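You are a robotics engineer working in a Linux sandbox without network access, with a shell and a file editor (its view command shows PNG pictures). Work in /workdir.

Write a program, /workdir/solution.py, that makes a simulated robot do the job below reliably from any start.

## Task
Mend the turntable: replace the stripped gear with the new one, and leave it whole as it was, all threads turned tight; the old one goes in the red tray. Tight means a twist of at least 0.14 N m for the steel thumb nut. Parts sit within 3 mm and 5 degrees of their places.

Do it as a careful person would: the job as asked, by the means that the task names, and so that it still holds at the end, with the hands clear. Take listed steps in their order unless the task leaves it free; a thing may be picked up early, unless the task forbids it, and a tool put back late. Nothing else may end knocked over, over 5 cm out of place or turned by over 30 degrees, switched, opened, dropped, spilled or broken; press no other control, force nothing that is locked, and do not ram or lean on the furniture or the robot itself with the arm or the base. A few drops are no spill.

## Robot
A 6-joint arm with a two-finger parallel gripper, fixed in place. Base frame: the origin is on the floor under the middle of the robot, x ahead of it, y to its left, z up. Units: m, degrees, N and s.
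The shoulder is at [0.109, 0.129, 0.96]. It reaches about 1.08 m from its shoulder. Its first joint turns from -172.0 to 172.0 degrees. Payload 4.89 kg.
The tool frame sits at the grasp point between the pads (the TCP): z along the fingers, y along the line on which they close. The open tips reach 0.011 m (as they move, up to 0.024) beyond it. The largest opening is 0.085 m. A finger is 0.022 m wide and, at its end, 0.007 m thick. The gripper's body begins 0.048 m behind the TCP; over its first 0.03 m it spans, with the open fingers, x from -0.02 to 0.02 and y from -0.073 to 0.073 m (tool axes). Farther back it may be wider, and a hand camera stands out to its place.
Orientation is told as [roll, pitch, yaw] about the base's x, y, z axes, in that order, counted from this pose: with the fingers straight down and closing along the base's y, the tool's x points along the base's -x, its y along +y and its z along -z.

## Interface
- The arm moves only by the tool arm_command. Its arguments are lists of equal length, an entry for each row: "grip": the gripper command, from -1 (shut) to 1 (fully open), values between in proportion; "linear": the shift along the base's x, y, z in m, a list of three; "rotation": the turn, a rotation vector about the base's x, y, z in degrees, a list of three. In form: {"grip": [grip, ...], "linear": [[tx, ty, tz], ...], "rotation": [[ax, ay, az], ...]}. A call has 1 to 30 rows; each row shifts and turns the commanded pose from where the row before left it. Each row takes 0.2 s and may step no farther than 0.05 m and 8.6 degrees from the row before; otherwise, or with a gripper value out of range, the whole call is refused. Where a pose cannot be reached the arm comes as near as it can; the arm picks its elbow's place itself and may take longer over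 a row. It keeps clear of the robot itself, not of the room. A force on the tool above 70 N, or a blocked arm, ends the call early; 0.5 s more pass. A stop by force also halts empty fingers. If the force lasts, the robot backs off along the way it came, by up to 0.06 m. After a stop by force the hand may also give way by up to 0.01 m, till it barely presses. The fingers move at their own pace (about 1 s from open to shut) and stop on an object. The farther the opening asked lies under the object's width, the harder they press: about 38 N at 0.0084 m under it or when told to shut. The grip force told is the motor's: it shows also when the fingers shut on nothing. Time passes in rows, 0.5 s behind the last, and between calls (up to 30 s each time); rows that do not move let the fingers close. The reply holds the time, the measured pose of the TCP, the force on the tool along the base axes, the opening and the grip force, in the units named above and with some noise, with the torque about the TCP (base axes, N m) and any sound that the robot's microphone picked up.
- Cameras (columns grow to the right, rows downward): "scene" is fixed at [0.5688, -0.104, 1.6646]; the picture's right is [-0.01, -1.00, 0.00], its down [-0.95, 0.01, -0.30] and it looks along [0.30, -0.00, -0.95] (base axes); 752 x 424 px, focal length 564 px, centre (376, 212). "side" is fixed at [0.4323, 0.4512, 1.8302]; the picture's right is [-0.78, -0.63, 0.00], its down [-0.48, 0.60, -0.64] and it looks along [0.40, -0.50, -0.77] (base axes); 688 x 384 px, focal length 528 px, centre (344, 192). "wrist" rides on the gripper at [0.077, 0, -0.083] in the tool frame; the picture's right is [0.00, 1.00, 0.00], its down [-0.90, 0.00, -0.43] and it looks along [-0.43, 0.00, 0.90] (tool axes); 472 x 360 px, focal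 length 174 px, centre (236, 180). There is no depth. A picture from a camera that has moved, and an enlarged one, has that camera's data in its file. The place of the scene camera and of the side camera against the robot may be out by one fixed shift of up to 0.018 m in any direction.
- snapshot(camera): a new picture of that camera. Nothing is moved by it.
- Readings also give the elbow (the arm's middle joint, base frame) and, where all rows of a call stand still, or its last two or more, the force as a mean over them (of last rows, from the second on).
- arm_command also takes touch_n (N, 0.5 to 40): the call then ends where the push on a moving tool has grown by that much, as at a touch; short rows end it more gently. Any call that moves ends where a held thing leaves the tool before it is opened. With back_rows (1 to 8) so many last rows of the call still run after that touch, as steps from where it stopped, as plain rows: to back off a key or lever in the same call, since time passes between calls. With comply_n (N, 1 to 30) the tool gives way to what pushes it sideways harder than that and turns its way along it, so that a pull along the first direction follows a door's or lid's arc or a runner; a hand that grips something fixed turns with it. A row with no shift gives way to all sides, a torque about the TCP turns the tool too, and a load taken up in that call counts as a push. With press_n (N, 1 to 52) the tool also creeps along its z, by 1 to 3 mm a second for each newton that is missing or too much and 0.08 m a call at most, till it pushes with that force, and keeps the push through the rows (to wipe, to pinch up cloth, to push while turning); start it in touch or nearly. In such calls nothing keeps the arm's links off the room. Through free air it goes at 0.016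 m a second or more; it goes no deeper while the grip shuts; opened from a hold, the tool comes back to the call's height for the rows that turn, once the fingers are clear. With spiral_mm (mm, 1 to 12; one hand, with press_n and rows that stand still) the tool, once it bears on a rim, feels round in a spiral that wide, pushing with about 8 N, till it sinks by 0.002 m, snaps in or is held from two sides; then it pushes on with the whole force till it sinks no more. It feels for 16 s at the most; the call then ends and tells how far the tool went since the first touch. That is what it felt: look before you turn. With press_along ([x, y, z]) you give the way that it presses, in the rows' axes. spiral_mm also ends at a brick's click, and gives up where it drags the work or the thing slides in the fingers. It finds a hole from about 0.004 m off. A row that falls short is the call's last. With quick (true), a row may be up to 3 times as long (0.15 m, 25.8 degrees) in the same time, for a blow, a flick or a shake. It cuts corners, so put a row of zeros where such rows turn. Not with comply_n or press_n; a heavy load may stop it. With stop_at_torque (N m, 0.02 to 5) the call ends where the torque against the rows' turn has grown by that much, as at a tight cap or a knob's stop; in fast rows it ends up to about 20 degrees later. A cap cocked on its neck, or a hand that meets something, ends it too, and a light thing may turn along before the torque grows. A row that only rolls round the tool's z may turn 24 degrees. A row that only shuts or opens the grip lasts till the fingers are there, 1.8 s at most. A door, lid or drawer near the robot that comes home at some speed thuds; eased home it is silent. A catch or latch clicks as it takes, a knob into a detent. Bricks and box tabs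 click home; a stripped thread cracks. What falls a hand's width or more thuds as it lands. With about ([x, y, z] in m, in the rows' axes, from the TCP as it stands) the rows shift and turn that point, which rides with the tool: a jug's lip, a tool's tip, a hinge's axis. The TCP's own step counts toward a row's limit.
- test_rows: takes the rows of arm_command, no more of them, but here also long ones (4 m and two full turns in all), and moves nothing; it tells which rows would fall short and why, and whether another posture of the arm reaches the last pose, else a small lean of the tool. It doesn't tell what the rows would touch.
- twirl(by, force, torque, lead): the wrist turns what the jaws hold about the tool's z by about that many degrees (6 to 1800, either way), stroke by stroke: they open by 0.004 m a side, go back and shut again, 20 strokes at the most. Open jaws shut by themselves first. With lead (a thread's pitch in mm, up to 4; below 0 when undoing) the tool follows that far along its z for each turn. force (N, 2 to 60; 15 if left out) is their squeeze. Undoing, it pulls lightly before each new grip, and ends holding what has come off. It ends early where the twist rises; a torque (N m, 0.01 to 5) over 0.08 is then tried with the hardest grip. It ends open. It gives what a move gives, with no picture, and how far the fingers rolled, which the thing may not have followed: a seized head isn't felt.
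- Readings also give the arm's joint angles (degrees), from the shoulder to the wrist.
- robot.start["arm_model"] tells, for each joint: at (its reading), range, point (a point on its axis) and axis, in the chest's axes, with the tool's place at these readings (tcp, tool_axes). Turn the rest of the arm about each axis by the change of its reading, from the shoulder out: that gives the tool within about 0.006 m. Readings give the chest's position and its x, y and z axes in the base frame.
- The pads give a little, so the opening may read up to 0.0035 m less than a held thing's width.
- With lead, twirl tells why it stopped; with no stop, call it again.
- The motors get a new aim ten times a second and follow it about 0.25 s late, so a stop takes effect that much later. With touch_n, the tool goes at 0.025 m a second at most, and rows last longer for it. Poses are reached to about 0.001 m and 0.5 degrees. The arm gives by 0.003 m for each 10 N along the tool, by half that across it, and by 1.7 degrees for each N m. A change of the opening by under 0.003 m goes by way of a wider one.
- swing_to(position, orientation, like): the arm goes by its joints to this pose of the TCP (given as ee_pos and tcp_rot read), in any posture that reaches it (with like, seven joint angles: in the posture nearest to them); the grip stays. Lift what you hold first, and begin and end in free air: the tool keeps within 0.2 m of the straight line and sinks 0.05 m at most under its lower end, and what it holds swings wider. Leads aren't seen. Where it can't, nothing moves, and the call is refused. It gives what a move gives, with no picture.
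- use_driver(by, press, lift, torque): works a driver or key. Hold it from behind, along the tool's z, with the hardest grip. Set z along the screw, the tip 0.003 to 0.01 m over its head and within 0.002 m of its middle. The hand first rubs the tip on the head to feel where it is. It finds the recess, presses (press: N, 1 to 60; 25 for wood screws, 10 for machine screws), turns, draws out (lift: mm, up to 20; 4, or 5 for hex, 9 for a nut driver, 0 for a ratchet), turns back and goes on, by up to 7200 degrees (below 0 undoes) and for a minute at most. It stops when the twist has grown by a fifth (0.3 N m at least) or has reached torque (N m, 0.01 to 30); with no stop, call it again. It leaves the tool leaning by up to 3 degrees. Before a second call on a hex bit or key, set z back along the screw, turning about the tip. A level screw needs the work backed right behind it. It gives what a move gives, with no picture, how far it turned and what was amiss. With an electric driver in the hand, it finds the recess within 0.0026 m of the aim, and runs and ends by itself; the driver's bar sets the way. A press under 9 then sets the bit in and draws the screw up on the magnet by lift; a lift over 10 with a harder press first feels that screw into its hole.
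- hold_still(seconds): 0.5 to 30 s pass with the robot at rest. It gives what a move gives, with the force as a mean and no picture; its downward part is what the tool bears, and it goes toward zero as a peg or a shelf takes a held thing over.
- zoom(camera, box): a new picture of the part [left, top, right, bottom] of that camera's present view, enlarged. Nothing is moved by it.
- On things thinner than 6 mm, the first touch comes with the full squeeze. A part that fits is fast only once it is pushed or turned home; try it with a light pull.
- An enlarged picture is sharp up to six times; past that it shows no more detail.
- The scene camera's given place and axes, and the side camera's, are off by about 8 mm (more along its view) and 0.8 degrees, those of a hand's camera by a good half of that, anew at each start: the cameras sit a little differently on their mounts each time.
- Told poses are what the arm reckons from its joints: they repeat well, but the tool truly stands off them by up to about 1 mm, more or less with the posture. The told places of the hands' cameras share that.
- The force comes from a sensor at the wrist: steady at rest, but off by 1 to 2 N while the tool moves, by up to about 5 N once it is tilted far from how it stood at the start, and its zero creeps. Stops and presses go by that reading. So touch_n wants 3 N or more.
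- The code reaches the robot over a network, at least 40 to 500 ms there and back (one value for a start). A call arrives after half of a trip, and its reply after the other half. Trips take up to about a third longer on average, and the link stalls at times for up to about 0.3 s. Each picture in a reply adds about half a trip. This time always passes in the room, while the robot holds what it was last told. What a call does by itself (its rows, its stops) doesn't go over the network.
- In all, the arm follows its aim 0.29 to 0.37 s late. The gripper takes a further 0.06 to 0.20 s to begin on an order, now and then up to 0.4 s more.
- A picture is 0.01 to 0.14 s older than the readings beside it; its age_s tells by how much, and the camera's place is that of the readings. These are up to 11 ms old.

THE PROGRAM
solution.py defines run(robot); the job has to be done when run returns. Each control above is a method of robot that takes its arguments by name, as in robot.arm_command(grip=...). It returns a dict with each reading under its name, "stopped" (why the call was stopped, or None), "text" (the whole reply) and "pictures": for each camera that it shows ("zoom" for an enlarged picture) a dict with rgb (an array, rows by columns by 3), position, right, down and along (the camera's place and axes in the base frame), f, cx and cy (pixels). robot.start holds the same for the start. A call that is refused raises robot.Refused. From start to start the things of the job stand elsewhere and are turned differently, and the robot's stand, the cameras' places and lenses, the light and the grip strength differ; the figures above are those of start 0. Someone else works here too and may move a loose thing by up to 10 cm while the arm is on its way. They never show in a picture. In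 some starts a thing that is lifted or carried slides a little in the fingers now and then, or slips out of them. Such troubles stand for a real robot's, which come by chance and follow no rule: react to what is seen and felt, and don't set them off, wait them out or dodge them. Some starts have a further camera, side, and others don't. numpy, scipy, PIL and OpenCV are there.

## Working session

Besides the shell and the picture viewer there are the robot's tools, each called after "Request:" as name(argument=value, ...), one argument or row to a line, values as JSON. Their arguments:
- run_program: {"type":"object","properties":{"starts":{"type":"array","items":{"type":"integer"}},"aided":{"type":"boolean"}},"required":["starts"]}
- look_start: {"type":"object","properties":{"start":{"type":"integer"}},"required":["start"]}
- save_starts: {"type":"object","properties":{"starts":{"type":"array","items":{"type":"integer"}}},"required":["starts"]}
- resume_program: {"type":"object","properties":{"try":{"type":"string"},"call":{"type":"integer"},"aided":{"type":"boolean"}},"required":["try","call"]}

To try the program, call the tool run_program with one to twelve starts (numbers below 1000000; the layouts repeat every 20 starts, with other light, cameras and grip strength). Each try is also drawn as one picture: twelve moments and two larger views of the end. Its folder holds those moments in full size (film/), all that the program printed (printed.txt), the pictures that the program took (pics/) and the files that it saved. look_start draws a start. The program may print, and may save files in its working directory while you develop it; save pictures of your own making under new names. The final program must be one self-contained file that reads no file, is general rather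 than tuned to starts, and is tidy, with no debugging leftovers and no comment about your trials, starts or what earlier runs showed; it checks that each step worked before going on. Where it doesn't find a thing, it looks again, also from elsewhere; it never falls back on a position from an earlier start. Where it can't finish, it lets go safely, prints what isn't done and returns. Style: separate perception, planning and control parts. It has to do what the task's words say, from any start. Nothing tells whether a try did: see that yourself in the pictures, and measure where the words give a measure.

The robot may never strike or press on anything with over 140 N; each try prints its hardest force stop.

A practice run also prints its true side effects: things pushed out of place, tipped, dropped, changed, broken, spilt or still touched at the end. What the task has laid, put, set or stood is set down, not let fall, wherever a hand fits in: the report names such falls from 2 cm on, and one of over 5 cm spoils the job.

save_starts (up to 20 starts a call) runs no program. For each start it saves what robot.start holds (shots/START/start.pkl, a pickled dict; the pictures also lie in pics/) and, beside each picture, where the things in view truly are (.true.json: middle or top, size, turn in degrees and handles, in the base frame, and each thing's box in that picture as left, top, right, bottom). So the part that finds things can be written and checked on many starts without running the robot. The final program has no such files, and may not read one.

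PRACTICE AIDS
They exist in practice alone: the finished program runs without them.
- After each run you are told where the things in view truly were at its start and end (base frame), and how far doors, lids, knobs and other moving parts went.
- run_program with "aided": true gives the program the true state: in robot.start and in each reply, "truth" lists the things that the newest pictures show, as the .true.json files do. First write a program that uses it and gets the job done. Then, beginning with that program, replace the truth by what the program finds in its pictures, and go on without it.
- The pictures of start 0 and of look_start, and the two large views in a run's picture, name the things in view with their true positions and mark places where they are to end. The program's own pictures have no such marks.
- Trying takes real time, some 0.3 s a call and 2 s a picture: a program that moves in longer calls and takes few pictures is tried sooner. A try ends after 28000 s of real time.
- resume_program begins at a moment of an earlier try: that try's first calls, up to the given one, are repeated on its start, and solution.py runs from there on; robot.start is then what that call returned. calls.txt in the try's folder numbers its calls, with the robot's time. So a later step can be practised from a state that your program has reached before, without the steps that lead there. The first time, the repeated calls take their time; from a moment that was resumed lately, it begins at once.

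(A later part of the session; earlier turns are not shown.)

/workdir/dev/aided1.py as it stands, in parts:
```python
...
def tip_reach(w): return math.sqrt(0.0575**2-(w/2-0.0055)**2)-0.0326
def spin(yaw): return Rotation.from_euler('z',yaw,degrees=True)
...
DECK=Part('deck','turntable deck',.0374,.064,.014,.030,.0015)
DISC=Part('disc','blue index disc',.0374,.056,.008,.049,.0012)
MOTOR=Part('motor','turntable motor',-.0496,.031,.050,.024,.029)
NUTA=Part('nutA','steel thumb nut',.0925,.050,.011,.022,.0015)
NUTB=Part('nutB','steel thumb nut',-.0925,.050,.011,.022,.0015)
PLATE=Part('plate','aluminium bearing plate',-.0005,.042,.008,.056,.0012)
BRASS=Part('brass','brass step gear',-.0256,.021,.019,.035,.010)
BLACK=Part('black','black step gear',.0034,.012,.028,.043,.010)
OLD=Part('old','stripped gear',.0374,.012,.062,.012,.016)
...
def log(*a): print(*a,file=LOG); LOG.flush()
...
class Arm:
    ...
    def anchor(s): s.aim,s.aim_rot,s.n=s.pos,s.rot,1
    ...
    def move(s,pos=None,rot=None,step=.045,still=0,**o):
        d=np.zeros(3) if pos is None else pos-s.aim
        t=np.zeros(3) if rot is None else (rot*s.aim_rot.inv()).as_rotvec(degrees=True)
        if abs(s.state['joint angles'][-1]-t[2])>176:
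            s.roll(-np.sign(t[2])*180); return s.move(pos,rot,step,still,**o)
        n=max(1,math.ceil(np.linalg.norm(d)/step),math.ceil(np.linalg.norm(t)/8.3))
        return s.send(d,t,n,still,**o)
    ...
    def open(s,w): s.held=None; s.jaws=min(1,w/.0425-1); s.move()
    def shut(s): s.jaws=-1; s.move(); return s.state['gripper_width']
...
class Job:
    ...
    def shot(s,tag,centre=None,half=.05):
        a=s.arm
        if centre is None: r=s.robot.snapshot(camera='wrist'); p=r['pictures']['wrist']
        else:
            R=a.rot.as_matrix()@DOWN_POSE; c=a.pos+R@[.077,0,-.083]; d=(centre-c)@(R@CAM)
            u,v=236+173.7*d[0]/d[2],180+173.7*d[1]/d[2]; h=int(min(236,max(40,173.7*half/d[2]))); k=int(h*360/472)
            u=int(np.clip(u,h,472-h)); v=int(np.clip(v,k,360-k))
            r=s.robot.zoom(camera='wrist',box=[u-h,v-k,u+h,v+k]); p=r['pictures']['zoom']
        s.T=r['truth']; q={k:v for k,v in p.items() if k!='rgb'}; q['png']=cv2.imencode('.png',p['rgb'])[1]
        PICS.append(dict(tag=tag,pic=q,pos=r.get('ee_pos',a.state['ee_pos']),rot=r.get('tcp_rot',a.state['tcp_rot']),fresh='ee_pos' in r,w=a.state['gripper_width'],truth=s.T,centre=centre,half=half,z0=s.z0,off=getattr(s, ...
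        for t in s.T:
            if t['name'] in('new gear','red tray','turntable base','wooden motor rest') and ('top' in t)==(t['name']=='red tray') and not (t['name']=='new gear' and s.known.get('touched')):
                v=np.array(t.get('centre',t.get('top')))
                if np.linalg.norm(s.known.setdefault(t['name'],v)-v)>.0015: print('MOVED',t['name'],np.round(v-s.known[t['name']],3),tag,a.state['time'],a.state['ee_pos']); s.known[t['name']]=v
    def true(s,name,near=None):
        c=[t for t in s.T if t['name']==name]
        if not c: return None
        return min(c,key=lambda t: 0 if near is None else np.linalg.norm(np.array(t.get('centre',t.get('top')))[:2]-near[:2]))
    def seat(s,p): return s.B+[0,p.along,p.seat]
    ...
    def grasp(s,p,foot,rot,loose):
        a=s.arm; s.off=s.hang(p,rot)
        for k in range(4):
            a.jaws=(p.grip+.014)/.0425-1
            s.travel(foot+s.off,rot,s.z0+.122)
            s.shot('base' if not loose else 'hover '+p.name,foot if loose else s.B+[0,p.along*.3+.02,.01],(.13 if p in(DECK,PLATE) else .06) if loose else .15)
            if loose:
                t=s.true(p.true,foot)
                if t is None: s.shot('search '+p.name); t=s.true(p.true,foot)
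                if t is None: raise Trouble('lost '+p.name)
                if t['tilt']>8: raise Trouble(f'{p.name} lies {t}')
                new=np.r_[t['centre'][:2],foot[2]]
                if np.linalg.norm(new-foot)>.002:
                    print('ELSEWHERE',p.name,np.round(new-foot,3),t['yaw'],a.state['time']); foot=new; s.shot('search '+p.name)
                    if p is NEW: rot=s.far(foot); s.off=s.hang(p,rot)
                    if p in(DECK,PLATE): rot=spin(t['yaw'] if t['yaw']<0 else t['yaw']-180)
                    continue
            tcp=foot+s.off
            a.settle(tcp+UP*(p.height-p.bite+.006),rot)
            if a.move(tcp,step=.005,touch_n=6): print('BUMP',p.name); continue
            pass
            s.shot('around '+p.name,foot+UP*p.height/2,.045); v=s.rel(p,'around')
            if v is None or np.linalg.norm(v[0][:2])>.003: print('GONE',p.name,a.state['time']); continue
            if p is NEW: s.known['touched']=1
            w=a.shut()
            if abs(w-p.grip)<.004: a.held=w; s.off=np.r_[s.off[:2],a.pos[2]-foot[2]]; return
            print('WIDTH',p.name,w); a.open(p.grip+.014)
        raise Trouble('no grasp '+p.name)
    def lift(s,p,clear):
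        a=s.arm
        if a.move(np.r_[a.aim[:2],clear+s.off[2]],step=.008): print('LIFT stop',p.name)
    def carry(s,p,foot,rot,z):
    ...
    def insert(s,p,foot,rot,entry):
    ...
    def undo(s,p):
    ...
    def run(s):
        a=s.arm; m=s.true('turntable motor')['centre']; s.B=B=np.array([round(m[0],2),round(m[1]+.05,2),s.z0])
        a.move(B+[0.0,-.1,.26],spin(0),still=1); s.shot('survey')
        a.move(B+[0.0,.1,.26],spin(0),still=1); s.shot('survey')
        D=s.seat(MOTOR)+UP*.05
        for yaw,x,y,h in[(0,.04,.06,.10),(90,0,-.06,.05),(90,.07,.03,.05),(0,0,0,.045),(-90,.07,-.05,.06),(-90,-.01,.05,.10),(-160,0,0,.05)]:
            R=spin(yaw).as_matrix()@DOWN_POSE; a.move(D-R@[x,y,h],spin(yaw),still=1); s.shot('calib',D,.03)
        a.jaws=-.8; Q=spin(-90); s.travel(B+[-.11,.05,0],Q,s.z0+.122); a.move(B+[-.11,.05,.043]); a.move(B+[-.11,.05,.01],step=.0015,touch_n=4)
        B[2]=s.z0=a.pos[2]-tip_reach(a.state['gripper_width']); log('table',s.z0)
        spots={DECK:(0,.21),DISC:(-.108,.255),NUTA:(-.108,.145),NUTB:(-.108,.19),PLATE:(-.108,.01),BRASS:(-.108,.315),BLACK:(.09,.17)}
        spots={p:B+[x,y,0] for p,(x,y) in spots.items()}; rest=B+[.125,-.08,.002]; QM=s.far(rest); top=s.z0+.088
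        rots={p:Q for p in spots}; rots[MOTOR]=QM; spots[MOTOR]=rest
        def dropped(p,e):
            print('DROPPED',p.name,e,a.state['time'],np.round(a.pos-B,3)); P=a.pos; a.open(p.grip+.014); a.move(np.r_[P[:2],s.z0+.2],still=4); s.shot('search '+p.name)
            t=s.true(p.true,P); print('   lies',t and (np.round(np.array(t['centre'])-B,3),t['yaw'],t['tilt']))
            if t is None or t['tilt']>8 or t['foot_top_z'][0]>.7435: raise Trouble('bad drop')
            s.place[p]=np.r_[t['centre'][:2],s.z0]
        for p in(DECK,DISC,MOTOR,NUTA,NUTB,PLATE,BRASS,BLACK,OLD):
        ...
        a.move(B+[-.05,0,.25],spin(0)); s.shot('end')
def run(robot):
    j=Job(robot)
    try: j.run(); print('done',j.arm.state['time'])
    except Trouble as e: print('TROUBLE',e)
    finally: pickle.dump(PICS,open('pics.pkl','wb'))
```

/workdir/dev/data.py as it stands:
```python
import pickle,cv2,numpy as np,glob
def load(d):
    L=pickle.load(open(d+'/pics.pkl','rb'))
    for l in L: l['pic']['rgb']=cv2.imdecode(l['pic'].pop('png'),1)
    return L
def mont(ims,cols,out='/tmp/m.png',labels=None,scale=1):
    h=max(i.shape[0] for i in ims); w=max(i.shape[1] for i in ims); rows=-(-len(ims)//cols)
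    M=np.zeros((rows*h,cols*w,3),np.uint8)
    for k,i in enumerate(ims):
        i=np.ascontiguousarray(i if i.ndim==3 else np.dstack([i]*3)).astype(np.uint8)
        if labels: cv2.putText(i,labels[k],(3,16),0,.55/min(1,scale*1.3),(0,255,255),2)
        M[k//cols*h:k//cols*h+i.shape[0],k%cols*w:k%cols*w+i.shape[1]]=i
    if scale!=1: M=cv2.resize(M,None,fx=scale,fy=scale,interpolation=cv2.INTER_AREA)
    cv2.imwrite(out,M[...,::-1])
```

View /tmp/m.png

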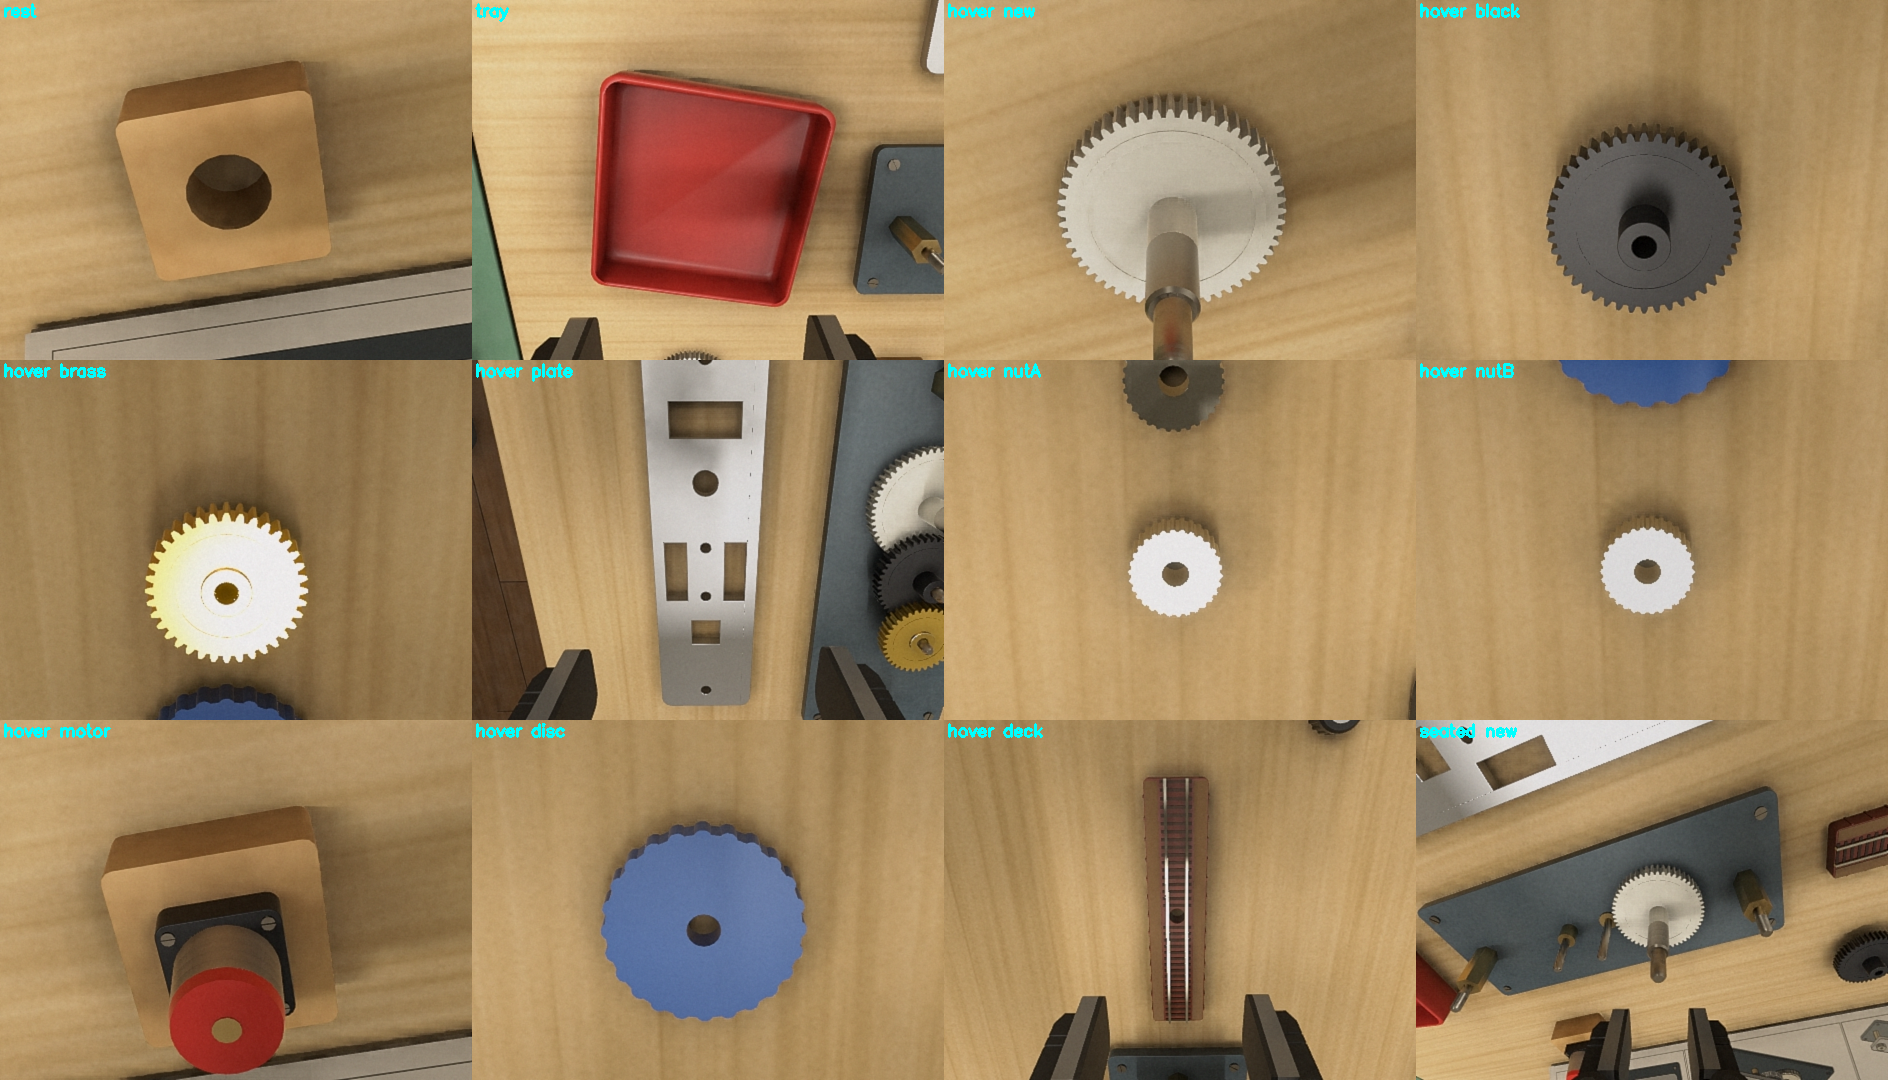

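```bash
cd /workdir && python3 - <<'E'
s=open('/workdir/dev/aided1.py').read()
a=s.index("        spots={DECK:(0,.21)"); b=s.index('def run(robot):')
body='''        rng=np.random.default_rng(int(abs(s.robot.start['pictures']['scene']['position'][0])*1e4))
        spots={DECK:(0,.21),DISC:(-.12,.27),NUTA:(-.12,.34),NUTB:(-.06,.34),PLATE:(-.13,.04),BRASS:(-.12,.2),BLACK:(.09,.17),MOTOR:(.10,.24),OLD:(.09,.09)}
        clear={DECK:.084,DISC:.087,MOTOR:.064,NUTA:.069,NUTB:.069,PLATE:.082,BRASS:.056,BLACK:.056,OLD:.05}
        def views(p,xy,tag,wide):
            a.jaws=1
            if wide:
                for yaw in(-90,0,90): a.move(np.r_[xy,s.z0+.19],spin(yaw)); s.shot(f'wide {tag} {p.name}',np.r_[xy,s.z0+.02],.16)
            t=s.true(p.true,xy)
            if t is None: return
            c=np.array(t['centre'])
            for yaw in(90,0,-90): a.move(np.r_[c[:2],s.z0+.135],spin(yaw)); s.shot(f'close {tag} {p.name}',c,.15 if p in(DECK,PLATE) else .06)
            return s.true(p.true,c) or t
        for p in(DECK,DISC,MOTOR,NUTA,NUTB,PLATE,BRASS,BLACK,OLD):
          try:
            if p in(NUTA,NUTB): s.undo(p)
            else: s.grasp(p,s.seat(p),Q,False)
            s.lift(p,s.z0+clear[p]); a.held=None
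            d=rng.uniform(.005,.07) if rng.random()<.5 else rng.uniform(.085,.12); h=clear[p]
            if d>.08: a.move(a.aim+[-.08,0,0],step=.02); h=rng.uniform(.018,clear[p]); a.move(a.aim+[0,0,h-clear[p]]); dd=d-.08
            else: dd=d
            n=max(1,round(dd/.018)); g=(p.grip+.006)/.0425-1
            a.state=s.robot.arm_command(grip=[-1]*(n-1)+[g]*4,linear=[[-dd/n,0,0]]*n+[[-.008,0,0]]+[[0,0,0]]*2,rotation=[[0,0,0]]*(n+3)); a.anchor(); a.jaws=g
            xy=a.aim[:2]; a.move(np.r_[xy,s.z0+.15]); t=views(p,xy,'fall',True)
            desc=lambda t: t and (np.round((np.array(t['centre'])-s.seat(p)*[1,1,0]-[0,0,.74])*1e3).tolist(),'foot',round(t['foot_top_z'][0]*1e3-740),'yaw',t['yaw'],'tilt',t['tilt'])
            log('FALL',p.name,round(d*1e3),round(h*1e3),desc(t))
            if t is None: continue
            c=np.array(t['centre']); rot=spin(t['yaw'] if t['yaw']<0 else t['yaw']-180) if p in(DECK,PLATE) else Q
            wide=.053 if p is OLD else p.grip; a.jaws=min(1,(max(wide,p.height*(t['tilt']>40))+.02)/.0425-1)
            z=max(t['foot_top_z'][0]+.002,c[2]-.004 if t['tilt']>20 or p is not OLD else c[2]-.015)+tip_reach(p.grip)
            a.move(np.r_[c[:2],s.z0+.135],rot); a.move(np.r_[c[:2],z],step=.005,touch_n=6); w=a.shut(); st=a.move(np.r_[c[:2],s.z0+.14],step=.01)
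            spot=B[:2]+spots[p]; a.move(np.r_[spot,s.z0+.14],Q,step=.03); a.move(np.r_[spot,s.z0+.026],step=.004,touch_n=4); a.open(min(.085,a.state['gripper_width']+.014)); a.move(np.r_[spot,s.z0+.135])
            s.shot('after '+p.name,np.r_[spot,s.z0],.1); t=s.true(p.true,spot); log('AFTER',p.name,w,st,desc(t))
            if t and t['tilt']>8: views(p,spot,'after',False)
          except Dropped: log('SLIP',p.name)
'''
s=s[:a]+body+s[b:]
s=s.replace("print('MOVED'","log('MOVED'").replace("print('BUMP'","log('BUMP'").replace("print('GONE'","log('GONE'").replace("print('WIDTH'","log('WIDTH'").replace("print('LIFT stop'","log('LIFT stop'")
open('/workdir/dev/aided_drop.py','w').write(s); open('/workdir/solution.py','w').write(s)
E
python3 -c "import ast;ast.parse(open('/workdir/solution.py').read())"
```

```text
(no output)
```

Request:
run_program(
  starts=[41,43,44,45,46,49,50,51,52,55],
  aided=true,
)

```text
start 41: the program ran to its end; ended at 649 s after 384 calls; force stops 0; side effects: none; picture: runs/014_start41/film.png
truly, at the start (base frame, m): new gear middle [0.808, -0.049, 0.771], turned 31.0 degrees; black step gear middle [0.69, -0.077, 0.766], turned -90.0 degrees; brass step gear middle [0.69, -0.106, 0.771], turned -90.0 degrees; aluminium bearing plate middle [0.69, -0.081, 0.786], turned -90.0 degrees; turntable motor middle [0.69, -0.13, 0.796], turned -90.0 degrees; blue index disc middle [0.69, -0.043, 0.8], turned -90.0 degrees; turntable deck middle [0.69, -0.043, 0.811], turned -90.0 degrees; steel thumb nut middle [0.69, 0.012, 0.795], turned -90.0 degrees; steel thumb nut middle [0.69, -0.173, 0.795], turned -90.0 degrees; stripped gear middle [0.69, -0.043, 0.783], turned -90.0 degrees; red tray top [0.645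, -0.305, 0.744], turned -90.0 degrees; buffer stop tile middle [0.655, 0.377, 0.751], turned 2.0 degrees; mirrored points tile middle [0.58, 0.502, 0.751], turned -93.0 degrees; curve tile middle [0.738, 0.294, 0.751], turned -94.0 degrees; turntable tile middle [0.738, 0.377, 0.751], turned 178.0 degrees; black switch cap middle [0.76, 0.225, 0.748], turned -90.0 degrees
truly, at the end (base frame, m): new gear middle [0.808, -0.049, 0.771], turned 31.0 degrees; black step gear middle [0.659, -0.076, 0.764], turned -89.0 degrees; brass step gear middle [0.57, 0.121, 0.75], turned -92.0 degrees; aluminium bearing plate middle [0.56, -0.041, 0.744], turned -90.0 degrees; turntable motor middle [0.622, -0.184, 0.754], turned -98.0 degrees; blue index disc middle [0.57, 0.19, 0.744], turned -89.0 degrees; turntable deck middle [0.69, 0.13, 0.747], turned -90.0 degrees; steel thumb nut middle [0.57, 0.26, 0.745], turned 98.0 degrees; steel thumb nut middle [0.63, 0.261, 0.751], turned -90.0 degrees; stripped gear middle [0.78, 0.008, 0.771], turned -102.0 degrees; red tray top [0.645, -0.305, 0.744], turned -90.0 degrees; turntable base middle [0.689, -0.08, 0.77], turned -90.0 degrees; wooden motor rest middle [0.815, -0.16, 0.75], turned -90.0 degrees; turntable leaflet middle [0.983, -0.131, 0.873], turned -89.0 degrees; black switch cap middle [0.76, 0.225, 0.748], turned -90.0 degrees; black switch cap middle [0.82, 0.225, 0.748], turned -90.0 degrees
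done 648.7

start 43: the program ran to its end; ended at 695 s after 381 calls; force stops 0; side effects: none; picture: runs/014_start43/film.png
truly, at the start (base frame, m): new gear middle [0.849, -0.202, 0.771], turned -58.0 degrees; black step gear middle [0.74, -0.027, 0.766], turned -90.0 degrees; brass step gear middle [0.74, -0.056, 0.771], turned -90.0 degrees; aluminium bearing plate middle [0.74, -0.031, 0.786], turned -90.0 degrees; turntable motor middle [0.74, -0.08, 0.796], turned -90.0 degrees; blue index disc middle [0.74, 0.007, 0.8], turned -90.0 degrees; turntable deck middle [0.74, 0.007, 0.811], turned -90.0 degrees; steel thumb nut middle [0.74, -0.123, 0.795], turned -90.0 degrees; stripped gear middle [0.74, 0.007, 0.783], turned -90.0 degrees; red tray top [0.695, -0.255, 0.744], turned -90.0 degrees; purple tank wagon middle [0.603, -0.46, 0.756], turned -93.0 degrees; brown railcar middle [0.655, -0.402, 0.756], turned -89.0 degrees; white goods wagon middle [0.603, -0.517, 0.756], turned -88.0 degrees; red tray middle [0.695, -0.255, 0.755], turned -90.0 degrees; green coal wagon middle [0.697, -0.46, 0.751], turned -87.0 degrees; blue coal wagon middle [0.603, -0.574, 0.751], turned -90.0 degrees
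truly, at the end (base frame, m): new gear middle [0.849, -0.202, 0.771], turned -58.0 degrees; black step gear middle [0.831, 0.141, 0.754], turned -90.0 degrees; brass step gear middle [0.62, 0.171, 0.75], turned -90.0 degrees; aluminium bearing plate middle [0.611, 0.01, 0.744], turned -89.0 degrees; turntable motor middle [0.841, 0.21, 0.754], turned -82.0 degrees; blue index disc middle [0.621, 0.24, 0.744], turned -90.0 degrees; turntable deck middle [0.741, 0.181, 0.747], turned -90.0 degrees; steel thumb nut middle [0.62, 0.311, 0.745], turned 117.0 degrees; steel thumb nut middle [0.68, 0.31, 0.745], turned 106.0 degrees; stripped gear middle [0.83, 0.061, 0.771], turned -88.0 degrees; red tray top [0.695, -0.255, 0.744], turned -90.0 degrees; turntable base middle [0.74, -0.03, 0.77], turned -90.0 degrees; turntable leaflet middle [1.029, -0.001, 0.873], turned -88.0 degrees; wooden motor rest middle [0.865, -0.11, 0.75], turned -90.0 degrees; black switch cap middle [0.81, 0.275, 0.748], turned -90.0 degrees; black switch cap middle [0.87, 0.275, 0.748], turned -90.0 degrees
done 694.4

start 44: the program ran to its end; ended at 641 s after 379 calls; force stops 0; side effects: tt nut0 on the floor; picture: runs/014_start44/film.png
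truly, at the start (base frame, m): new gear middle [0.839, -0.238, 0.771], turned 166.0 degrees; black step gear middle [0.74, -0.077, 0.766], turned -90.0 degrees; brass step gear middle [0.74, -0.106, 0.771], turned -90.0 degrees; aluminium bearing plate middle [0.74, -0.081, 0.786], turned -90.0 degrees; turntable motor middle [0.74, -0.13, 0.796], turned -90.0 degrees; blue index disc middle [0.74, -0.043, 0.8], turned -90.0 degrees; turntable deck middle [0.74, -0.043, 0.811], turned -90.0 degrees; steel thumb nut middle [0.74, 0.012, 0.795], turned -90.0 degrees; steel thumb nut middle [0.74, -0.173, 0.795], turned -90.0 degrees; stripped gear middle [0.74, -0.043, 0.783], turned -90.0 degrees; red tray top [0.695, -0.305, 0.744], turned -90.0 degrees; buffer stop tile middle [0.705, 0.377, 0.751], turned 2.0 degrees; mirrored points tile middle [0.63, 0.502, 0.751], turned -93.0 degrees; curve tile middle [0.788, 0.294, 0.751], turned -94.0 degrees; turntable tile middle [0.788, 0.377, 0.751], turned 178.0 degrees; black switch cap middle [0.81, 0.225, 0.748], turned -90.0 degrees
truly, at the end (base frame, m): new gear middle [0.839, -0.238, 0.771], turned 166.0 degrees; black step gear middle [0.782, 0.164, 0.754], turned -96.0 degrees; brass step gear middle [0.624, 0.118, 0.757], turned -90.0 degrees; aluminium bearing plate middle [0.685, -0.09, 0.756], turned -92.0 degrees; turntable motor middle [0.84, 0.161, 0.765], turned -90.0 degrees; blue index disc middle [0.62, 0.206, 0.765], turned -90.0 degrees; turntable deck middle [0.665, -0.051, 0.747], turned -95.0 degrees; steel thumb nut middle [0.68, 0.26, 0.745], turned 107.0 degrees; stripped gear middle [0.83, 0.01, 0.771], turned -84.0 degrees; red tray top [0.695, -0.305, 0.744], turned -90.0 degrees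; turntable base middle [0.74, -0.08, 0.77], turned -90.0 degrees; turntable leaflet middle [1.005, -0.074, 0.873], turned -89.0 degrees; wooden motor rest middle [0.865, -0.16, 0.75], turned -90.0 degrees; black switch cap middle [0.81, 0.225, 0.748], turned -90.0 degrees; black switch cap middle [0.87, 0.225, 0.748], turned -90.0 degrees; blank tile middle [0.871, 0.294, 0.751], turned -88.0 degrees
done 640.6

start 45: the program ran to its end; ended at 643 s after 377 calls; force stops 0; side effects: none; picture: runs/014_start45/film.png
truly, at the start (base frame, m): new gear middle [0.914, -0.247, 0.771], turned -18.0 degrees; black step gear middle [0.84, 0.023, 0.766], turned -90.0 degrees; brass step gear middle [0.84, -0.006, 0.771], turned -90.0 degrees; aluminium bearing plate middle [0.84, 0.019, 0.786], turned -90.0 degrees; turntable motor middle [0.84, -0.03, 0.796], turned -90.0 degrees; blue index disc middle [0.84, 0.057, 0.8], turned -90.0 degrees; turntable deck middle [0.84, 0.057, 0.811], turned -90.0 degrees; steel thumb nut middle [0.84, -0.073, 0.795], turned -90.0 degrees; stripped gear middle [0.84, 0.057, 0.783], turned -90.0 degrees; red tray top [0.795, -0.205, 0.744], turned -90.0 degrees
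truly, at the end (base frame, m): new gear middle [0.914, -0.247, 0.771], turned -18.0 degrees; black step gear middle [0.93, 0.19, 0.754], turned -94.0 degrees; brass step gear middle [0.72, 0.22, 0.75], turned -6.0 degrees; aluminium bearing plate middle [0.712, 0.058, 0.752], turned -88.0 degrees; turntable motor middle [0.939, 0.258, 0.765], turned -90.0 degrees; blue index disc middle [0.72, 0.29, 0.744], turned -90.0 degrees; turntable deck middle [0.84, 0.229, 0.747], turned -90.0 degrees; steel thumb nut middle [0.711, 0.112, 0.746], turned 29.0 degrees; steel thumb nut middle [0.779, 0.36, 0.745], turned 92.0 degrees; stripped gear middle [0.929, 0.11, 0.771], turned -89.0 degrees; red tray top [0.795, -0.205, 0.744], turned -90.0 degrees; turntable base middle [0.839, 0.02, 0.77], turned -90.0 degrees; wooden motor rest middle [0.965, -0.06, 0.75], turned -90.0 degrees; turntable leaflet middle [1.12, -0.022, 0.873], turned -86.0 degrees; black switch cap middle [0.91, 0.325, 0.748], turned -90.0 degrees; black switch cap middle [0.97, 0.325, 0.748], turned -90.0 degrees
done 643.2

start 46: the program ran to its end; ended at 616 s after 327 calls; force stops 0; side effects: tt second is still touched; picture: runs/014_start46/film.png
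truly, at the start (base frame, m): new gear middle [0.88, -0.333, 0.771], turned -141.0 degrees; black step gear middle [0.79, -0.077, 0.766], turned -90.0 degrees; brass step gear middle [0.79, -0.106, 0.771], turned -90.0 degrees; aluminium bearing plate middle [0.79, -0.081, 0.786], turned -90.0 degrees; turntable motor middle [0.79, -0.13, 0.796], turned -90.0 degrees; blue index disc middle [0.79, -0.043, 0.8], turned -90.0 degrees; turntable deck middle [0.79, -0.043, 0.811], turned -90.0 degrees; steel thumb nut middle [0.79, -0.173, 0.795], turned -90.0 degrees; stripped gear middle [0.79, -0.043, 0.783], turned -90.0 degrees; red tray top [0.745, -0.305, 0.744], turned -90.0 degrees; purple tank wagon middle [0.653, -0.51, 0.756], turned -93.0 degrees; white goods wagon middle [0.653, -0.567, 0.756], turned -88.0 degrees; brown railcar middle [0.705, -0.452, 0.756], turned -89.0 degrees; blue coal wagon middle [0.653, -0.624, 0.751], turned -90.0 degrees
truly, at the end (base frame, m): new gear middle [0.88, -0.333, 0.771], turned -141.0 degrees; black step gear middle [0.772, -0.082, 0.766], turned -98.0 degrees; brass step gear middle [0.739, -0.111, 0.76], turned -96.0 degrees; aluminium bearing plate middle [0.702, -0.075, 0.749], turned -100.0 degrees; turntable motor middle [0.89, 0.159, 0.765], turned -90.0 degrees; blue index disc middle [0.669, 0.19, 0.744], turned 151.0 degrees; turntable deck middle [0.789, 0.13, 0.747], turned -90.0 degrees; steel thumb nut middle [0.729, 0.259, 0.745], turned 105.0 degrees; stripped gear middle [0.777, -0.048, 0.783], turned -97.0 degrees; red tray top [0.745, -0.305, 0.744], turned -90.0 degrees; turntable base middle [0.772, -0.085, 0.77], turned -99.0 degrees; wooden motor rest middle [0.915, -0.16, 0.75], turned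 -90.0 degrees; red tray middle [0.745, -0.305, 0.755], turned -90.0 degrees; turntable leaflet middle [1.078, -0.117, 0.873], turned -91.0 degrees; black switch cap middle [0.86, 0.225, 0.748], turned -90.0 degrees; black switch cap middle [0.92, 0.225, 0.748], turned -90.0 degrees
TROUBLE no grasp black

start 49: the program ran to its end; ended at 735 s after 404 calls; force stops 0; side effects: none; picture: runs/014_start49/film.png
truly, at the start (base frame, m): new gear middle [0.777, -0.218, 0.771], turned 161.0 degrees; black step gear middle [0.69, -0.027, 0.766], turned -90.0 degrees; brass step gear middle [0.69, -0.056, 0.771], turned -90.0 degrees; aluminium bearing plate middle [0.69, -0.031, 0.786], turned -90.0 degrees; turntable motor middle [0.69, -0.08, 0.796], turned -90.0 degrees; blue index disc middle [0.69, 0.007, 0.8], turned -90.0 degrees; turntable deck middle [0.69, 0.007, 0.811], turned -90.0 degrees; steel thumb nut middle [0.69, -0.123, 0.795], turned -90.0 degrees; stripped gear middle [0.69, 0.007, 0.783], turned -90.0 degrees; red tray top [0.645, -0.255, 0.744], turned -90.0 degrees; turntable base middle [0.69, -0.03, 0.77], turned -90.0 degrees; wooden motor rest middle [0.815, -0.11, 0.75], turned -90.0 degrees; black switch cap middle [0.76, 0.275, 0.748], turned -90.0 degrees; red tray middle [0.645, -0.255, 0.755], turned -90.0 degrees; curve tile middle [0.738, 0.344, 0.751], turned -94.0 degrees; black switch cap middle [0.82, 0.275, 0.748], turned -90.0 degrees
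truly, at the end (base frame, m): new gear middle [0.777, -0.218, 0.771], turned 161.0 degrees; black step gear middle [0.786, 0.14, 0.755], turned -90.0 degrees; brass step gear middle [0.57, 0.17, 0.75], turned 150.0 degrees; aluminium bearing plate middle [0.637, -0.039, 0.752], turned -88.0 degrees; turntable motor middle [0.592, -0.082, 0.754], turned -80.0 degrees; blue index disc middle [0.577, 0.24, 0.744], turned -102.0 degrees; turntable deck middle [0.591, 0.008, 0.747], turned -87.0 degrees; steel thumb nut middle [0.569, 0.309, 0.751], turned -90.0 degrees; steel thumb nut middle [0.63, 0.31, 0.745], turned 105.0 degrees; stripped gear middle [0.78, 0.06, 0.771], turned -86.0 degrees; red tray top [0.645, -0.255, 0.744], turned -90.0 degrees; turntable base middle [0.69, -0.03, 0.77], turned -90.0 degrees; turntable leaflet middle [0.971, -0.024, 0.873], turned -88.0 degrees; wooden motor rest middle [0.815, -0.11, 0.75], turned -90.0 degrees; black switch cap middle [0.76, 0.275, 0.748], turned -90.0 degrees; black switch cap middle [0.82, 0.275, 0.748], turned -90.0 degrees
done 735.1

start 50: the program ran to its end; ended at 553 s after 280 calls; force stops 0; side effects: dp tile0 was pushed out of place; tt base was pushed out of place; picture: runs/014_start50/film.png
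truly, at the start (base frame, m): new gear middle [0.813, -0.303, 0.771], turned -137.0 degrees; black step gear middle [0.74, -0.077, 0.766], turned -90.0 degrees; brass step gear middle [0.74, -0.106, 0.771], turned -90.0 degrees; aluminium bearing plate middle [0.74, -0.081, 0.786], turned -90.0 degrees; turntable motor middle [0.74, -0.13, 0.796], turned -90.0 degrees; blue index disc middle [0.74, -0.043, 0.8], turned -90.0 degrees; turntable deck middle [0.74, -0.043, 0.811], turned -90.0 degrees; steel thumb nut middle [0.74, -0.173, 0.795], turned -90.0 degrees; stripped gear middle [0.74, -0.043, 0.783], turned -90.0 degrees; red tray top [0.695, -0.305, 0.744], turned -90.0 degrees; buffer stop tile middle [0.705, 0.377, 0.751], turned 2.0 degrees; mirrored points tile middle [0.63, 0.502, 0.751], turned -93.0 degrees; curve tile middle [0.788, 0.294, 0.751], turned -94.0 degrees; black switch cap middle [0.81, 0.225, 0.748], turned -90.0 degrees; turntable tile middle [0.788, 0.377, 0.751], turned 178.0 degrees
truly, at the end (base frame, m): new gear middle [0.813, -0.303, 0.771], turned -137.0 degrees; black step gear middle [0.667, 0.332, 0.766], turned -79.0 degrees; brass step gear middle [0.672, 0.303, 0.771], turned -79.0 degrees; aluminium bearing plate middle [0.668, 0.328, 0.786], turned -79.0 degrees; turntable motor middle [0.68, -0.132, 0.754], turned -102.0 degrees; blue index disc middle [0.602, -0.034, 0.744], turned -101.0 degrees; turntable deck middle [0.64, -0.044, 0.747], turned -106.0 degrees; steel thumb nut middle [0.685, 0.237, 0.795], turned -87.0 degrees; stripped gear middle [0.661, 0.365, 0.783], turned -80.0 degrees; red tray top [0.695, -0.305, 0.744], turned -90.0 degrees; wooden motor rest middle [0.865, -0.16, 0.75], turned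 -90.0 degrees; red tray middle [0.695, -0.305, 0.755], turned -90.0 degrees; turntable leaflet middle [1.022, -0.079, 0.873], turned -89.0 degrees; black switch cap middle [0.81, 0.225, 0.748], turned -90.0 degrees; black switch cap middle [0.87, 0.225, 0.748], turned -90.0 degrees; curve tile middle [0.788, 0.294, 0.751], turned -94.0 degrees
TROUBLE no grasp plate

start 51: the program ran to its end; ended at 741 s after 394 calls; force stops 0; side effects: none; picture: runs/014_start51/film.png
truly, at the start (base frame, m): new gear middle [0.95, -0.161, 0.771], turned -176.0 degrees; black step gear middle [0.74, 0.073, 0.766], turned -90.0 degrees; aluminium bearing plate middle [0.74, 0.069, 0.786], turned -90.0 degrees; turntable motor middle [0.74, 0.02, 0.796], turned -90.0 degrees; blue index disc middle [0.74, 0.107, 0.8], turned -90.0 degrees; turntable deck middle [0.74, 0.107, 0.811], turned -90.0 degrees; steel thumb nut middle [0.74, -0.023, 0.795], turned -90.0 degrees; stripped gear middle [0.74, 0.107, 0.783], turned -90.0 degrees; red tray top [0.695, -0.155, 0.744], turned -90.0 degrees; buffer stop tile middle [0.705, 0.527, 0.751], turned 2.0 degrees; mirrored points tile middle [0.63, 0.652, 0.751], turned -93.0 degrees; curve tile middle [0.788, 0.444, 0.751], turned -94.0 degrees
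truly, at the end (base frame, m): new gear middle [0.95, -0.161, 0.771], turned -176.0 degrees; black step gear middle [0.831, 0.24, 0.755], turned -95.0 degrees; brass step gear middle [0.643, 0.056, 0.754], turned -102.0 degrees; aluminium bearing plate middle [0.661, 0.07, 0.744], turned -87.0 degrees; turntable motor middle [0.841, 0.31, 0.754], turned -92.0 degrees; blue index disc middle [0.621, 0.34, 0.744], turned -90.0 degrees; turntable deck middle [0.741, 0.28, 0.747], turned -90.0 degrees; steel thumb nut middle [0.586, 0.155, 0.745], turned 110.0 degrees; steel thumb nut middle [0.681, 0.41, 0.745], turned 94.0 degrees; stripped gear middle [0.83, 0.16, 0.771], turned -89.0 degrees; red tray top [0.695, -0.155, 0.744], turned -90.0 degrees; turntable base middle [0.74, 0.07, 0.77], turned -90.0 degrees; turntable leaflet middle [1.013, 0.114, 0.873], turned -88.0 degrees; wooden motor rest middle [0.865, -0.01, 0.75], turned -90.0 degrees; black switch cap middle [0.81, 0.375, 0.748], turned -90.0 degrees; black switch cap middle [0.87, 0.375, 0.748], turned -90.0 degrees
done 740.4

start 52: the program ran to its end; ended at 585 s after 278 calls; force stops 0; side effects: tt base was pushed out of place; picture: runs/014_start52/film.png
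truly, at the start (base frame, m): new gear middle [0.856, -0.298, 0.771], turned 86.0 degrees; black step gear middle [0.74, -0.127, 0.766], turned -90.0 degrees; brass step gear middle [0.74, -0.156, 0.771], turned -90.0 degrees; aluminium bearing plate middle [0.74, -0.131, 0.786], turned -90.0 degrees; turntable motor middle [0.74, -0.18, 0.796], turned -90.0 degrees; blue index disc middle [0.74, -0.093, 0.8], turned -90.0 degrees; turntable deck middle [0.74, -0.093, 0.811], turned -90.0 degrees; steel thumb nut middle [0.74, -0.038, 0.795], turned -90.0 degrees; steel thumb nut middle [0.74, -0.223, 0.795], turned -90.0 degrees; stripped gear middle [0.74, -0.093, 0.783], turned -90.0 degrees; red tray top [0.734, -0.359, 0.744], turned -66.0 degrees; purple tank wagon middle [0.603, -0.56, 0.756], turned -93.0 degrees
truly, at the end (base frame, m): new gear middle [0.856, -0.298, 0.771], turned 86.0 degrees; black step gear middle [0.668, 0.281, 0.766], turned -80.0 degrees; brass step gear middle [0.673, 0.253, 0.771], turned -81.0 degrees; aluminium bearing plate middle [0.668, 0.278, 0.786], turned -80.0 degrees; turntable motor middle [0.84, 0.111, 0.765], turned -90.0 degrees; blue index disc middle [0.637, -0.054, 0.744], turned -54.0 degrees; turntable deck middle [0.746, 0.143, 0.747], turned -120.0 degrees; steel thumb nut middle [0.589, 0.228, 0.745], turned -68.0 degrees; steel thumb nut middle [0.685, 0.187, 0.795], turned -76.0 degrees; stripped gear middle [0.662, 0.315, 0.783], turned -80.0 degrees; red tray top [0.734, -0.359, 0.744], turned -66.0 degrees; wooden motor rest middle [0.865, -0.21, 0.75], turned -90.0 degrees; red tray middle [0.734, -0.359, 0.755], turned -66.0 degrees; turntable leaflet middle [1.034, -0.13, 0.873], turned -90.0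 degrees; black switch cap middle [0.81, 0.175, 0.748], turned -90.0 degrees; black switch cap middle [0.87, 0.175, 0.748], turned -90.0 degrees
TROUBLE no grasp plate

start 55: the program ran to its end; ended at 717 s after 386 calls; force stops 0; side effects: none; picture: runs/014_start55/film.png
truly, at the start (base frame, m): new gear middle [0.871, -0.331, 0.771], turned 90.0 degrees; black step gear middle [0.74, -0.077, 0.766], turned -90.0 degrees; brass step gear middle [0.74, -0.106, 0.771], turned -90.0 degrees; aluminium bearing plate middle [0.74, -0.081, 0.786], turned -90.0 degrees; turntable motor middle [0.74, -0.13, 0.796], turned -90.0 degrees; blue index disc middle [0.74, -0.043, 0.8], turned -90.0 degrees; turntable deck middle [0.74, -0.043, 0.811], turned -90.0 degrees; steel thumb nut middle [0.74, -0.173, 0.795], turned -90.0 degrees; stripped gear middle [0.74, -0.043, 0.783], turned -90.0 degrees; red tray top [0.695, -0.305, 0.744], turned -90.0 degrees; turntable base middle [0.74, -0.08, 0.77], turned -90.0 degrees; black switch cap middle [0.81, 0.225, 0.748], turned -90.0 degrees; curve tile middle [0.788, 0.294, 0.751], turned -94.0 degrees; wooden motor rest middle [0.865, -0.16, 0.75], turned -90.0 degrees; red tray middle [0.695, -0.305, 0.755], turned -90.0 degrees
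truly, at the end (base frame, m): new gear middle [0.871, -0.331, 0.771], turned 90.0 degrees; black step gear middle [0.831, 0.091, 0.754], turned -99.0 degrees; brass step gear middle [0.639, -0.106, 0.75], turned -89.0 degrees; aluminium bearing plate middle [0.69, -0.071, 0.756], turned -86.0 degrees; turntable motor middle [0.651, -0.138, 0.755], turned -86.0 degrees; blue index disc middle [0.621, 0.185, 0.765], turned -90.0 degrees; turntable deck middle [0.741, 0.13, 0.747], turned -90.0 degrees; steel thumb nut middle [0.621, 0.26, 0.745], turned -102.0 degrees; steel thumb nut middle [0.681, 0.258, 0.751], turned 90.0 degrees; stripped gear middle [0.831, 0.01, 0.771], turned -79.0 degrees; red tray top [0.695, -0.305, 0.744], turned -90.0 degrees; turntable base middle [0.741, -0.08, 0.77], turned -90.0 degrees; turntable leaflet middle [1.015, -0.098, 0.873], turned -91.0 degrees; wooden motor rest middle [0.865, -0.16, 0.75], turned -90.0 degrees; black switch cap middle [0.81, 0.225, 0.748], turned -90.0 degrees; black switch cap middle [0.87, 0.225, 0.748], turned -90.0 degrees
done 716.6
```

```bash
cd /workdir && for p in deck disc motor nut plate brass black old; do echo "== $p"; for d in runs/014_*; do grep -h "^FALL $p\|^AFTER $p" $d/log.txt | sed "s/'//g; s/\.0//g; s/stopped in row.*now the measured one/STOP/" | awk -v d=${d##*start} '/^FALL/{$1="";$2=""; printf "%s%s:%s", (n++?"\n":""), d,$0} /^AFTER/{printf " -> tilt %s",$NF} END{if(n)print ""}' | tr -d '(),[]' | tr -s ' '; done; done
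```

```text
== deck
41: 41 84 -153 -4 7 foot 0 yaw -79 tilt 0 -> tilt 0
43: 30 84 -119 3 7 foot 0 yaw -87 tilt 180 -> tilt 180
44: 70 84 -79 -3 7 foot 0 yaw -81 tilt 0 -> tilt 0
45: 118 82 -128 -1 7 foot 0 yaw -91 tilt 0 -> tilt 0
46: 7 84 0 -0 71 foot 64 yaw -90 tilt 0 -> tilt 0
49: 91 67 -67 -0 7 foot 0 yaw -90 tilt 0 -> tilt 0
50: 47 84 -57 -0 15 foot 0 yaw -113 tilt 11 -> tilt 11
51: 85 33 -81 -0 7 foot 0 yaw -91 tilt 0 -> tilt 0
52: 115 68 -115 -1 7 foot 0 yaw -88 tilt 0 -> tilt 0
55: 18 84 0 -0 71 foot 64 yaw -90 tilt 0 -> tilt 0
== disc
41: 20 87 -99 -0 4 foot 0 yaw -89 tilt 0 -> tilt 0
43: 94 58 -83 -0 4 foot 0 yaw -90 tilt 0 -> tilt 0
44: 118 27 -102 -0 13 foot -1 yaw -88 tilt 21 -> tilt 90
45: 103 75 -117 -0 4 foot 0 yaw -90 tilt 0 -> tilt 0
46: 40 87 -122 -43 4 foot 0 yaw 152 tilt 0 -> tilt 0
49: 93 44 -98 1 11 foot -1 yaw -99 tilt 16 -> tilt 0
50: 93 18 -107 4 11 foot -1 yaw -93 tilt 18 -> tilt 0
51: 109 83 -97 1 4 foot 0 yaw -90 tilt 0 -> tilt 0
52: 68 87 -62 -0 10 foot 0 yaw -90 tilt 14 -> tilt 14
55: 16 87 1 -0 74 foot 62 yaw -90 tilt 19 -> tilt 90
== motor
41: 21 64 -68 -54 14 foot -2 yaw -97 tilt 96 -> tilt 96
43: 91 18 -122 -4 14 foot -2 yaw -82 tilt 96 -> tilt 96
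44: 85 31 -81 -0 25 foot 0 yaw -90 tilt 0 -> tilt 0
45: 98 29 -85 -0 25 foot 0 yaw -90 tilt 0 -> tilt 0
46: 93 26 -89 -0 25 foot 0 yaw -90 tilt 0 -> tilt 0
49: 40 64 -58 -1 16 foot -3 yaw -87 tilt 100 -> tilt 96
50: 42 64 -59 -3 15 foot -4 yaw -100 tilt 99 -> tilt 99
51: 98 56 -126 2 14 foot -2 yaw -92 tilt 96 -> tilt 96
52: 97 41 -82 -0 25 foot 0 yaw -90 tilt 0 -> tilt 0
55: 47 64 -56 -1 21 foot -3 yaw -90 tilt 116 -> tilt 116
== nut
41: 93 29 -81 1 5 foot 0 yaw 97 tilt 0 -> tilt 0
41: 98 30 -81 32 11 foot -2 yaw -100 tilt 90 -> tilt 90
43: 88 64 -81 2 5 foot 0 yaw 116 tilt 0 -> tilt 0
43: 96 57 -79 1 5 foot 0 yaw 106 tilt 0 -> tilt 0
44: 40 69 -23 1 55 foot 50 yaw 102 tilt 0 -> tilt 0
44: 8 69 0 -1 61 foot 56 yaw 107 tilt 0 -> tilt 0
45: 28 69 -12 -2 59 foot 48 yaw 103 tilt 32 -> tilt 0
45: 87 59 -84 -1 5 foot 0 yaw 92 tilt 0 -> tilt 0
46: 101 37 -83 2 5 foot 0 yaw 110 tilt 0 -> tilt 0
46: 18 69 0 -1 61 foot 56 yaw 105 tilt 0 -> tilt 0
49: 23 69 -83 111 11 foot -4 yaw -77 tilt 90 -> tilt 90
49: 109 49 -103 1 5 foot 0 yaw 106 tilt 0 -> tilt 0
50: 115 68 0 -186 55 foot 50 yaw -90 tilt 0 -> tilt 0
50: 110 31 -121 408 55 foot 50 yaw -90 tilt 0 -> tilt 0
51: 60 69 -44 -1 15 foot 10 yaw 97 tilt 0 -> tilt 0
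51: 89 61 -81 1 5 foot 0 yaw 94 tilt 0 -> tilt 0
52: 37 69 -18 1 55 foot 50 yaw 96 tilt 0 -> tilt 55
52: 12 69 -73 268 61 foot 54 yaw -78 tilt 8 -> tilt 0
55: 24 69 1 -0 61 foot 56 yaw -95 tilt 0 -> tilt 0
55: 9 69 -67 -15 11 foot -3 yaw 86 tilt 90 -> tilt 90
== plate
41: 87 71 -85 -5 19 foot 0 yaw -93 tilt 8 -> tilt 0
43: 16 82 -1 1 56 foot 40 yaw -91 tilt 7 -> tilt 0
44: 57 82 -56 -6 20 foot 10 yaw -101 tilt 4 -> tilt 4
45: 16 82 0 1 46 foot 42 yaw -90 tilt 0 -> tilt 4
46: 46 82 -54 -3 12 foot 0 yaw -88 tilt 14 -> tilt 14
49: 52 82 -52 -10 14 foot 0 yaw -89 tilt 21 -> tilt 21
51: 105 65 -85 1 4 foot 0 yaw -87 tilt 0 -> tilt 0
55: 29 82 -50 7 19 foot 0 yaw -86 tilt 15 -> tilt 15
== brass
41: 33 56 -84 -2 10 foot 0 yaw -92 tilt 180 -> tilt 180
43: 96 46 -93 -0 10 foot 0 yaw -90 tilt 0 -> tilt 0
44: 93 21 -101 5 17 foot -3 yaw -93 tilt 90 -> tilt 90
45: 35 56 -63 -39 10 foot 0 yaw -6 tilt 180 -> tilt 180
46: 31 56 -21 -0 26 foot 10 yaw -86 tilt 18 -> tilt 0
49: 114 43 -147 49 10 foot 0 yaw 150 tilt 180 -> tilt 180
51: 97 39 -89 -0 18 foot 8 yaw -90 tilt 0 -> tilt 33
55: 115 30 -102 1 10 foot 0 yaw -90 tilt 0 -> tilt 0
== black
41: 54 56 -31 1 24 foot 9 yaw -89 tilt 1 -> tilt 1
43: 68 56 -55 -1 14 foot -1 yaw -90 tilt 2 -> tilt 0
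44: 119 56 -104 -1 15 foot -1 yaw -97 tilt 5 -> tilt 0
45: 92 27 -73 -0 14 foot 0 yaw -94 tilt 0 -> tilt 0
49: 98 20 -79 1 25 foot 6 yaw -89 tilt 17 -> tilt 32
51: 88 19 -83 9 23 foot -2 yaw -95 tilt 33 -> tilt 33
55: 18 56 1 -0 26 foot 12 yaw -100 tilt 0 -> tilt 0
== old
41: 6 50 -3 35 49 foot 8 yaw -101 tilt 27 -> tilt 0
43: 38 50 -35 -1 50 foot 10 yaw -90 tilt 27 -> tilt 0
44: 20 50 -22 -0 57 foot 19 yaw -87 tilt 20 -> tilt 0
45: 111 43 -115 -2 46 foot 14 yaw -89 tilt 4 -> tilt 0
49: 111 36 -135 -4 37 foot 0 yaw -88 tilt 16 -> tilt 0
51: 104 28 -105 -0 39 foot 8 yaw -89 tilt 0 -> tilt 0
55: 26 50 -27 1 56 foot 18 yaw -79 tilt 17 -> tilt 0
```

```bash
cd /workdir
python3 - <<'E'
import sys; sys.path.insert(0,'dev')
from data import *
S=[];lab=[]
for s,tag,ks in[(43,'close fall motor',(0,1,2)),(45,'close fall motor',(1,)),(41,'close fall brass',(1,)),(44,'close after brass',(0,1)),(51,'close after black',(0,2)),(43,'close after deck',(1,)),(55,'close after nutB',(1,)),(43,'close fall old',(0,))]:
    L=[l for l in load(f'runs/014_start{s}') if l['tag']==tag]
    for k in ks: S.append(L[k]['pic']['rgb']); lab.append(f'{s} {tag[6:]} {k}')
mont(S,4,labels=lab,scale=.9)
E
```

```text
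(no output)
```

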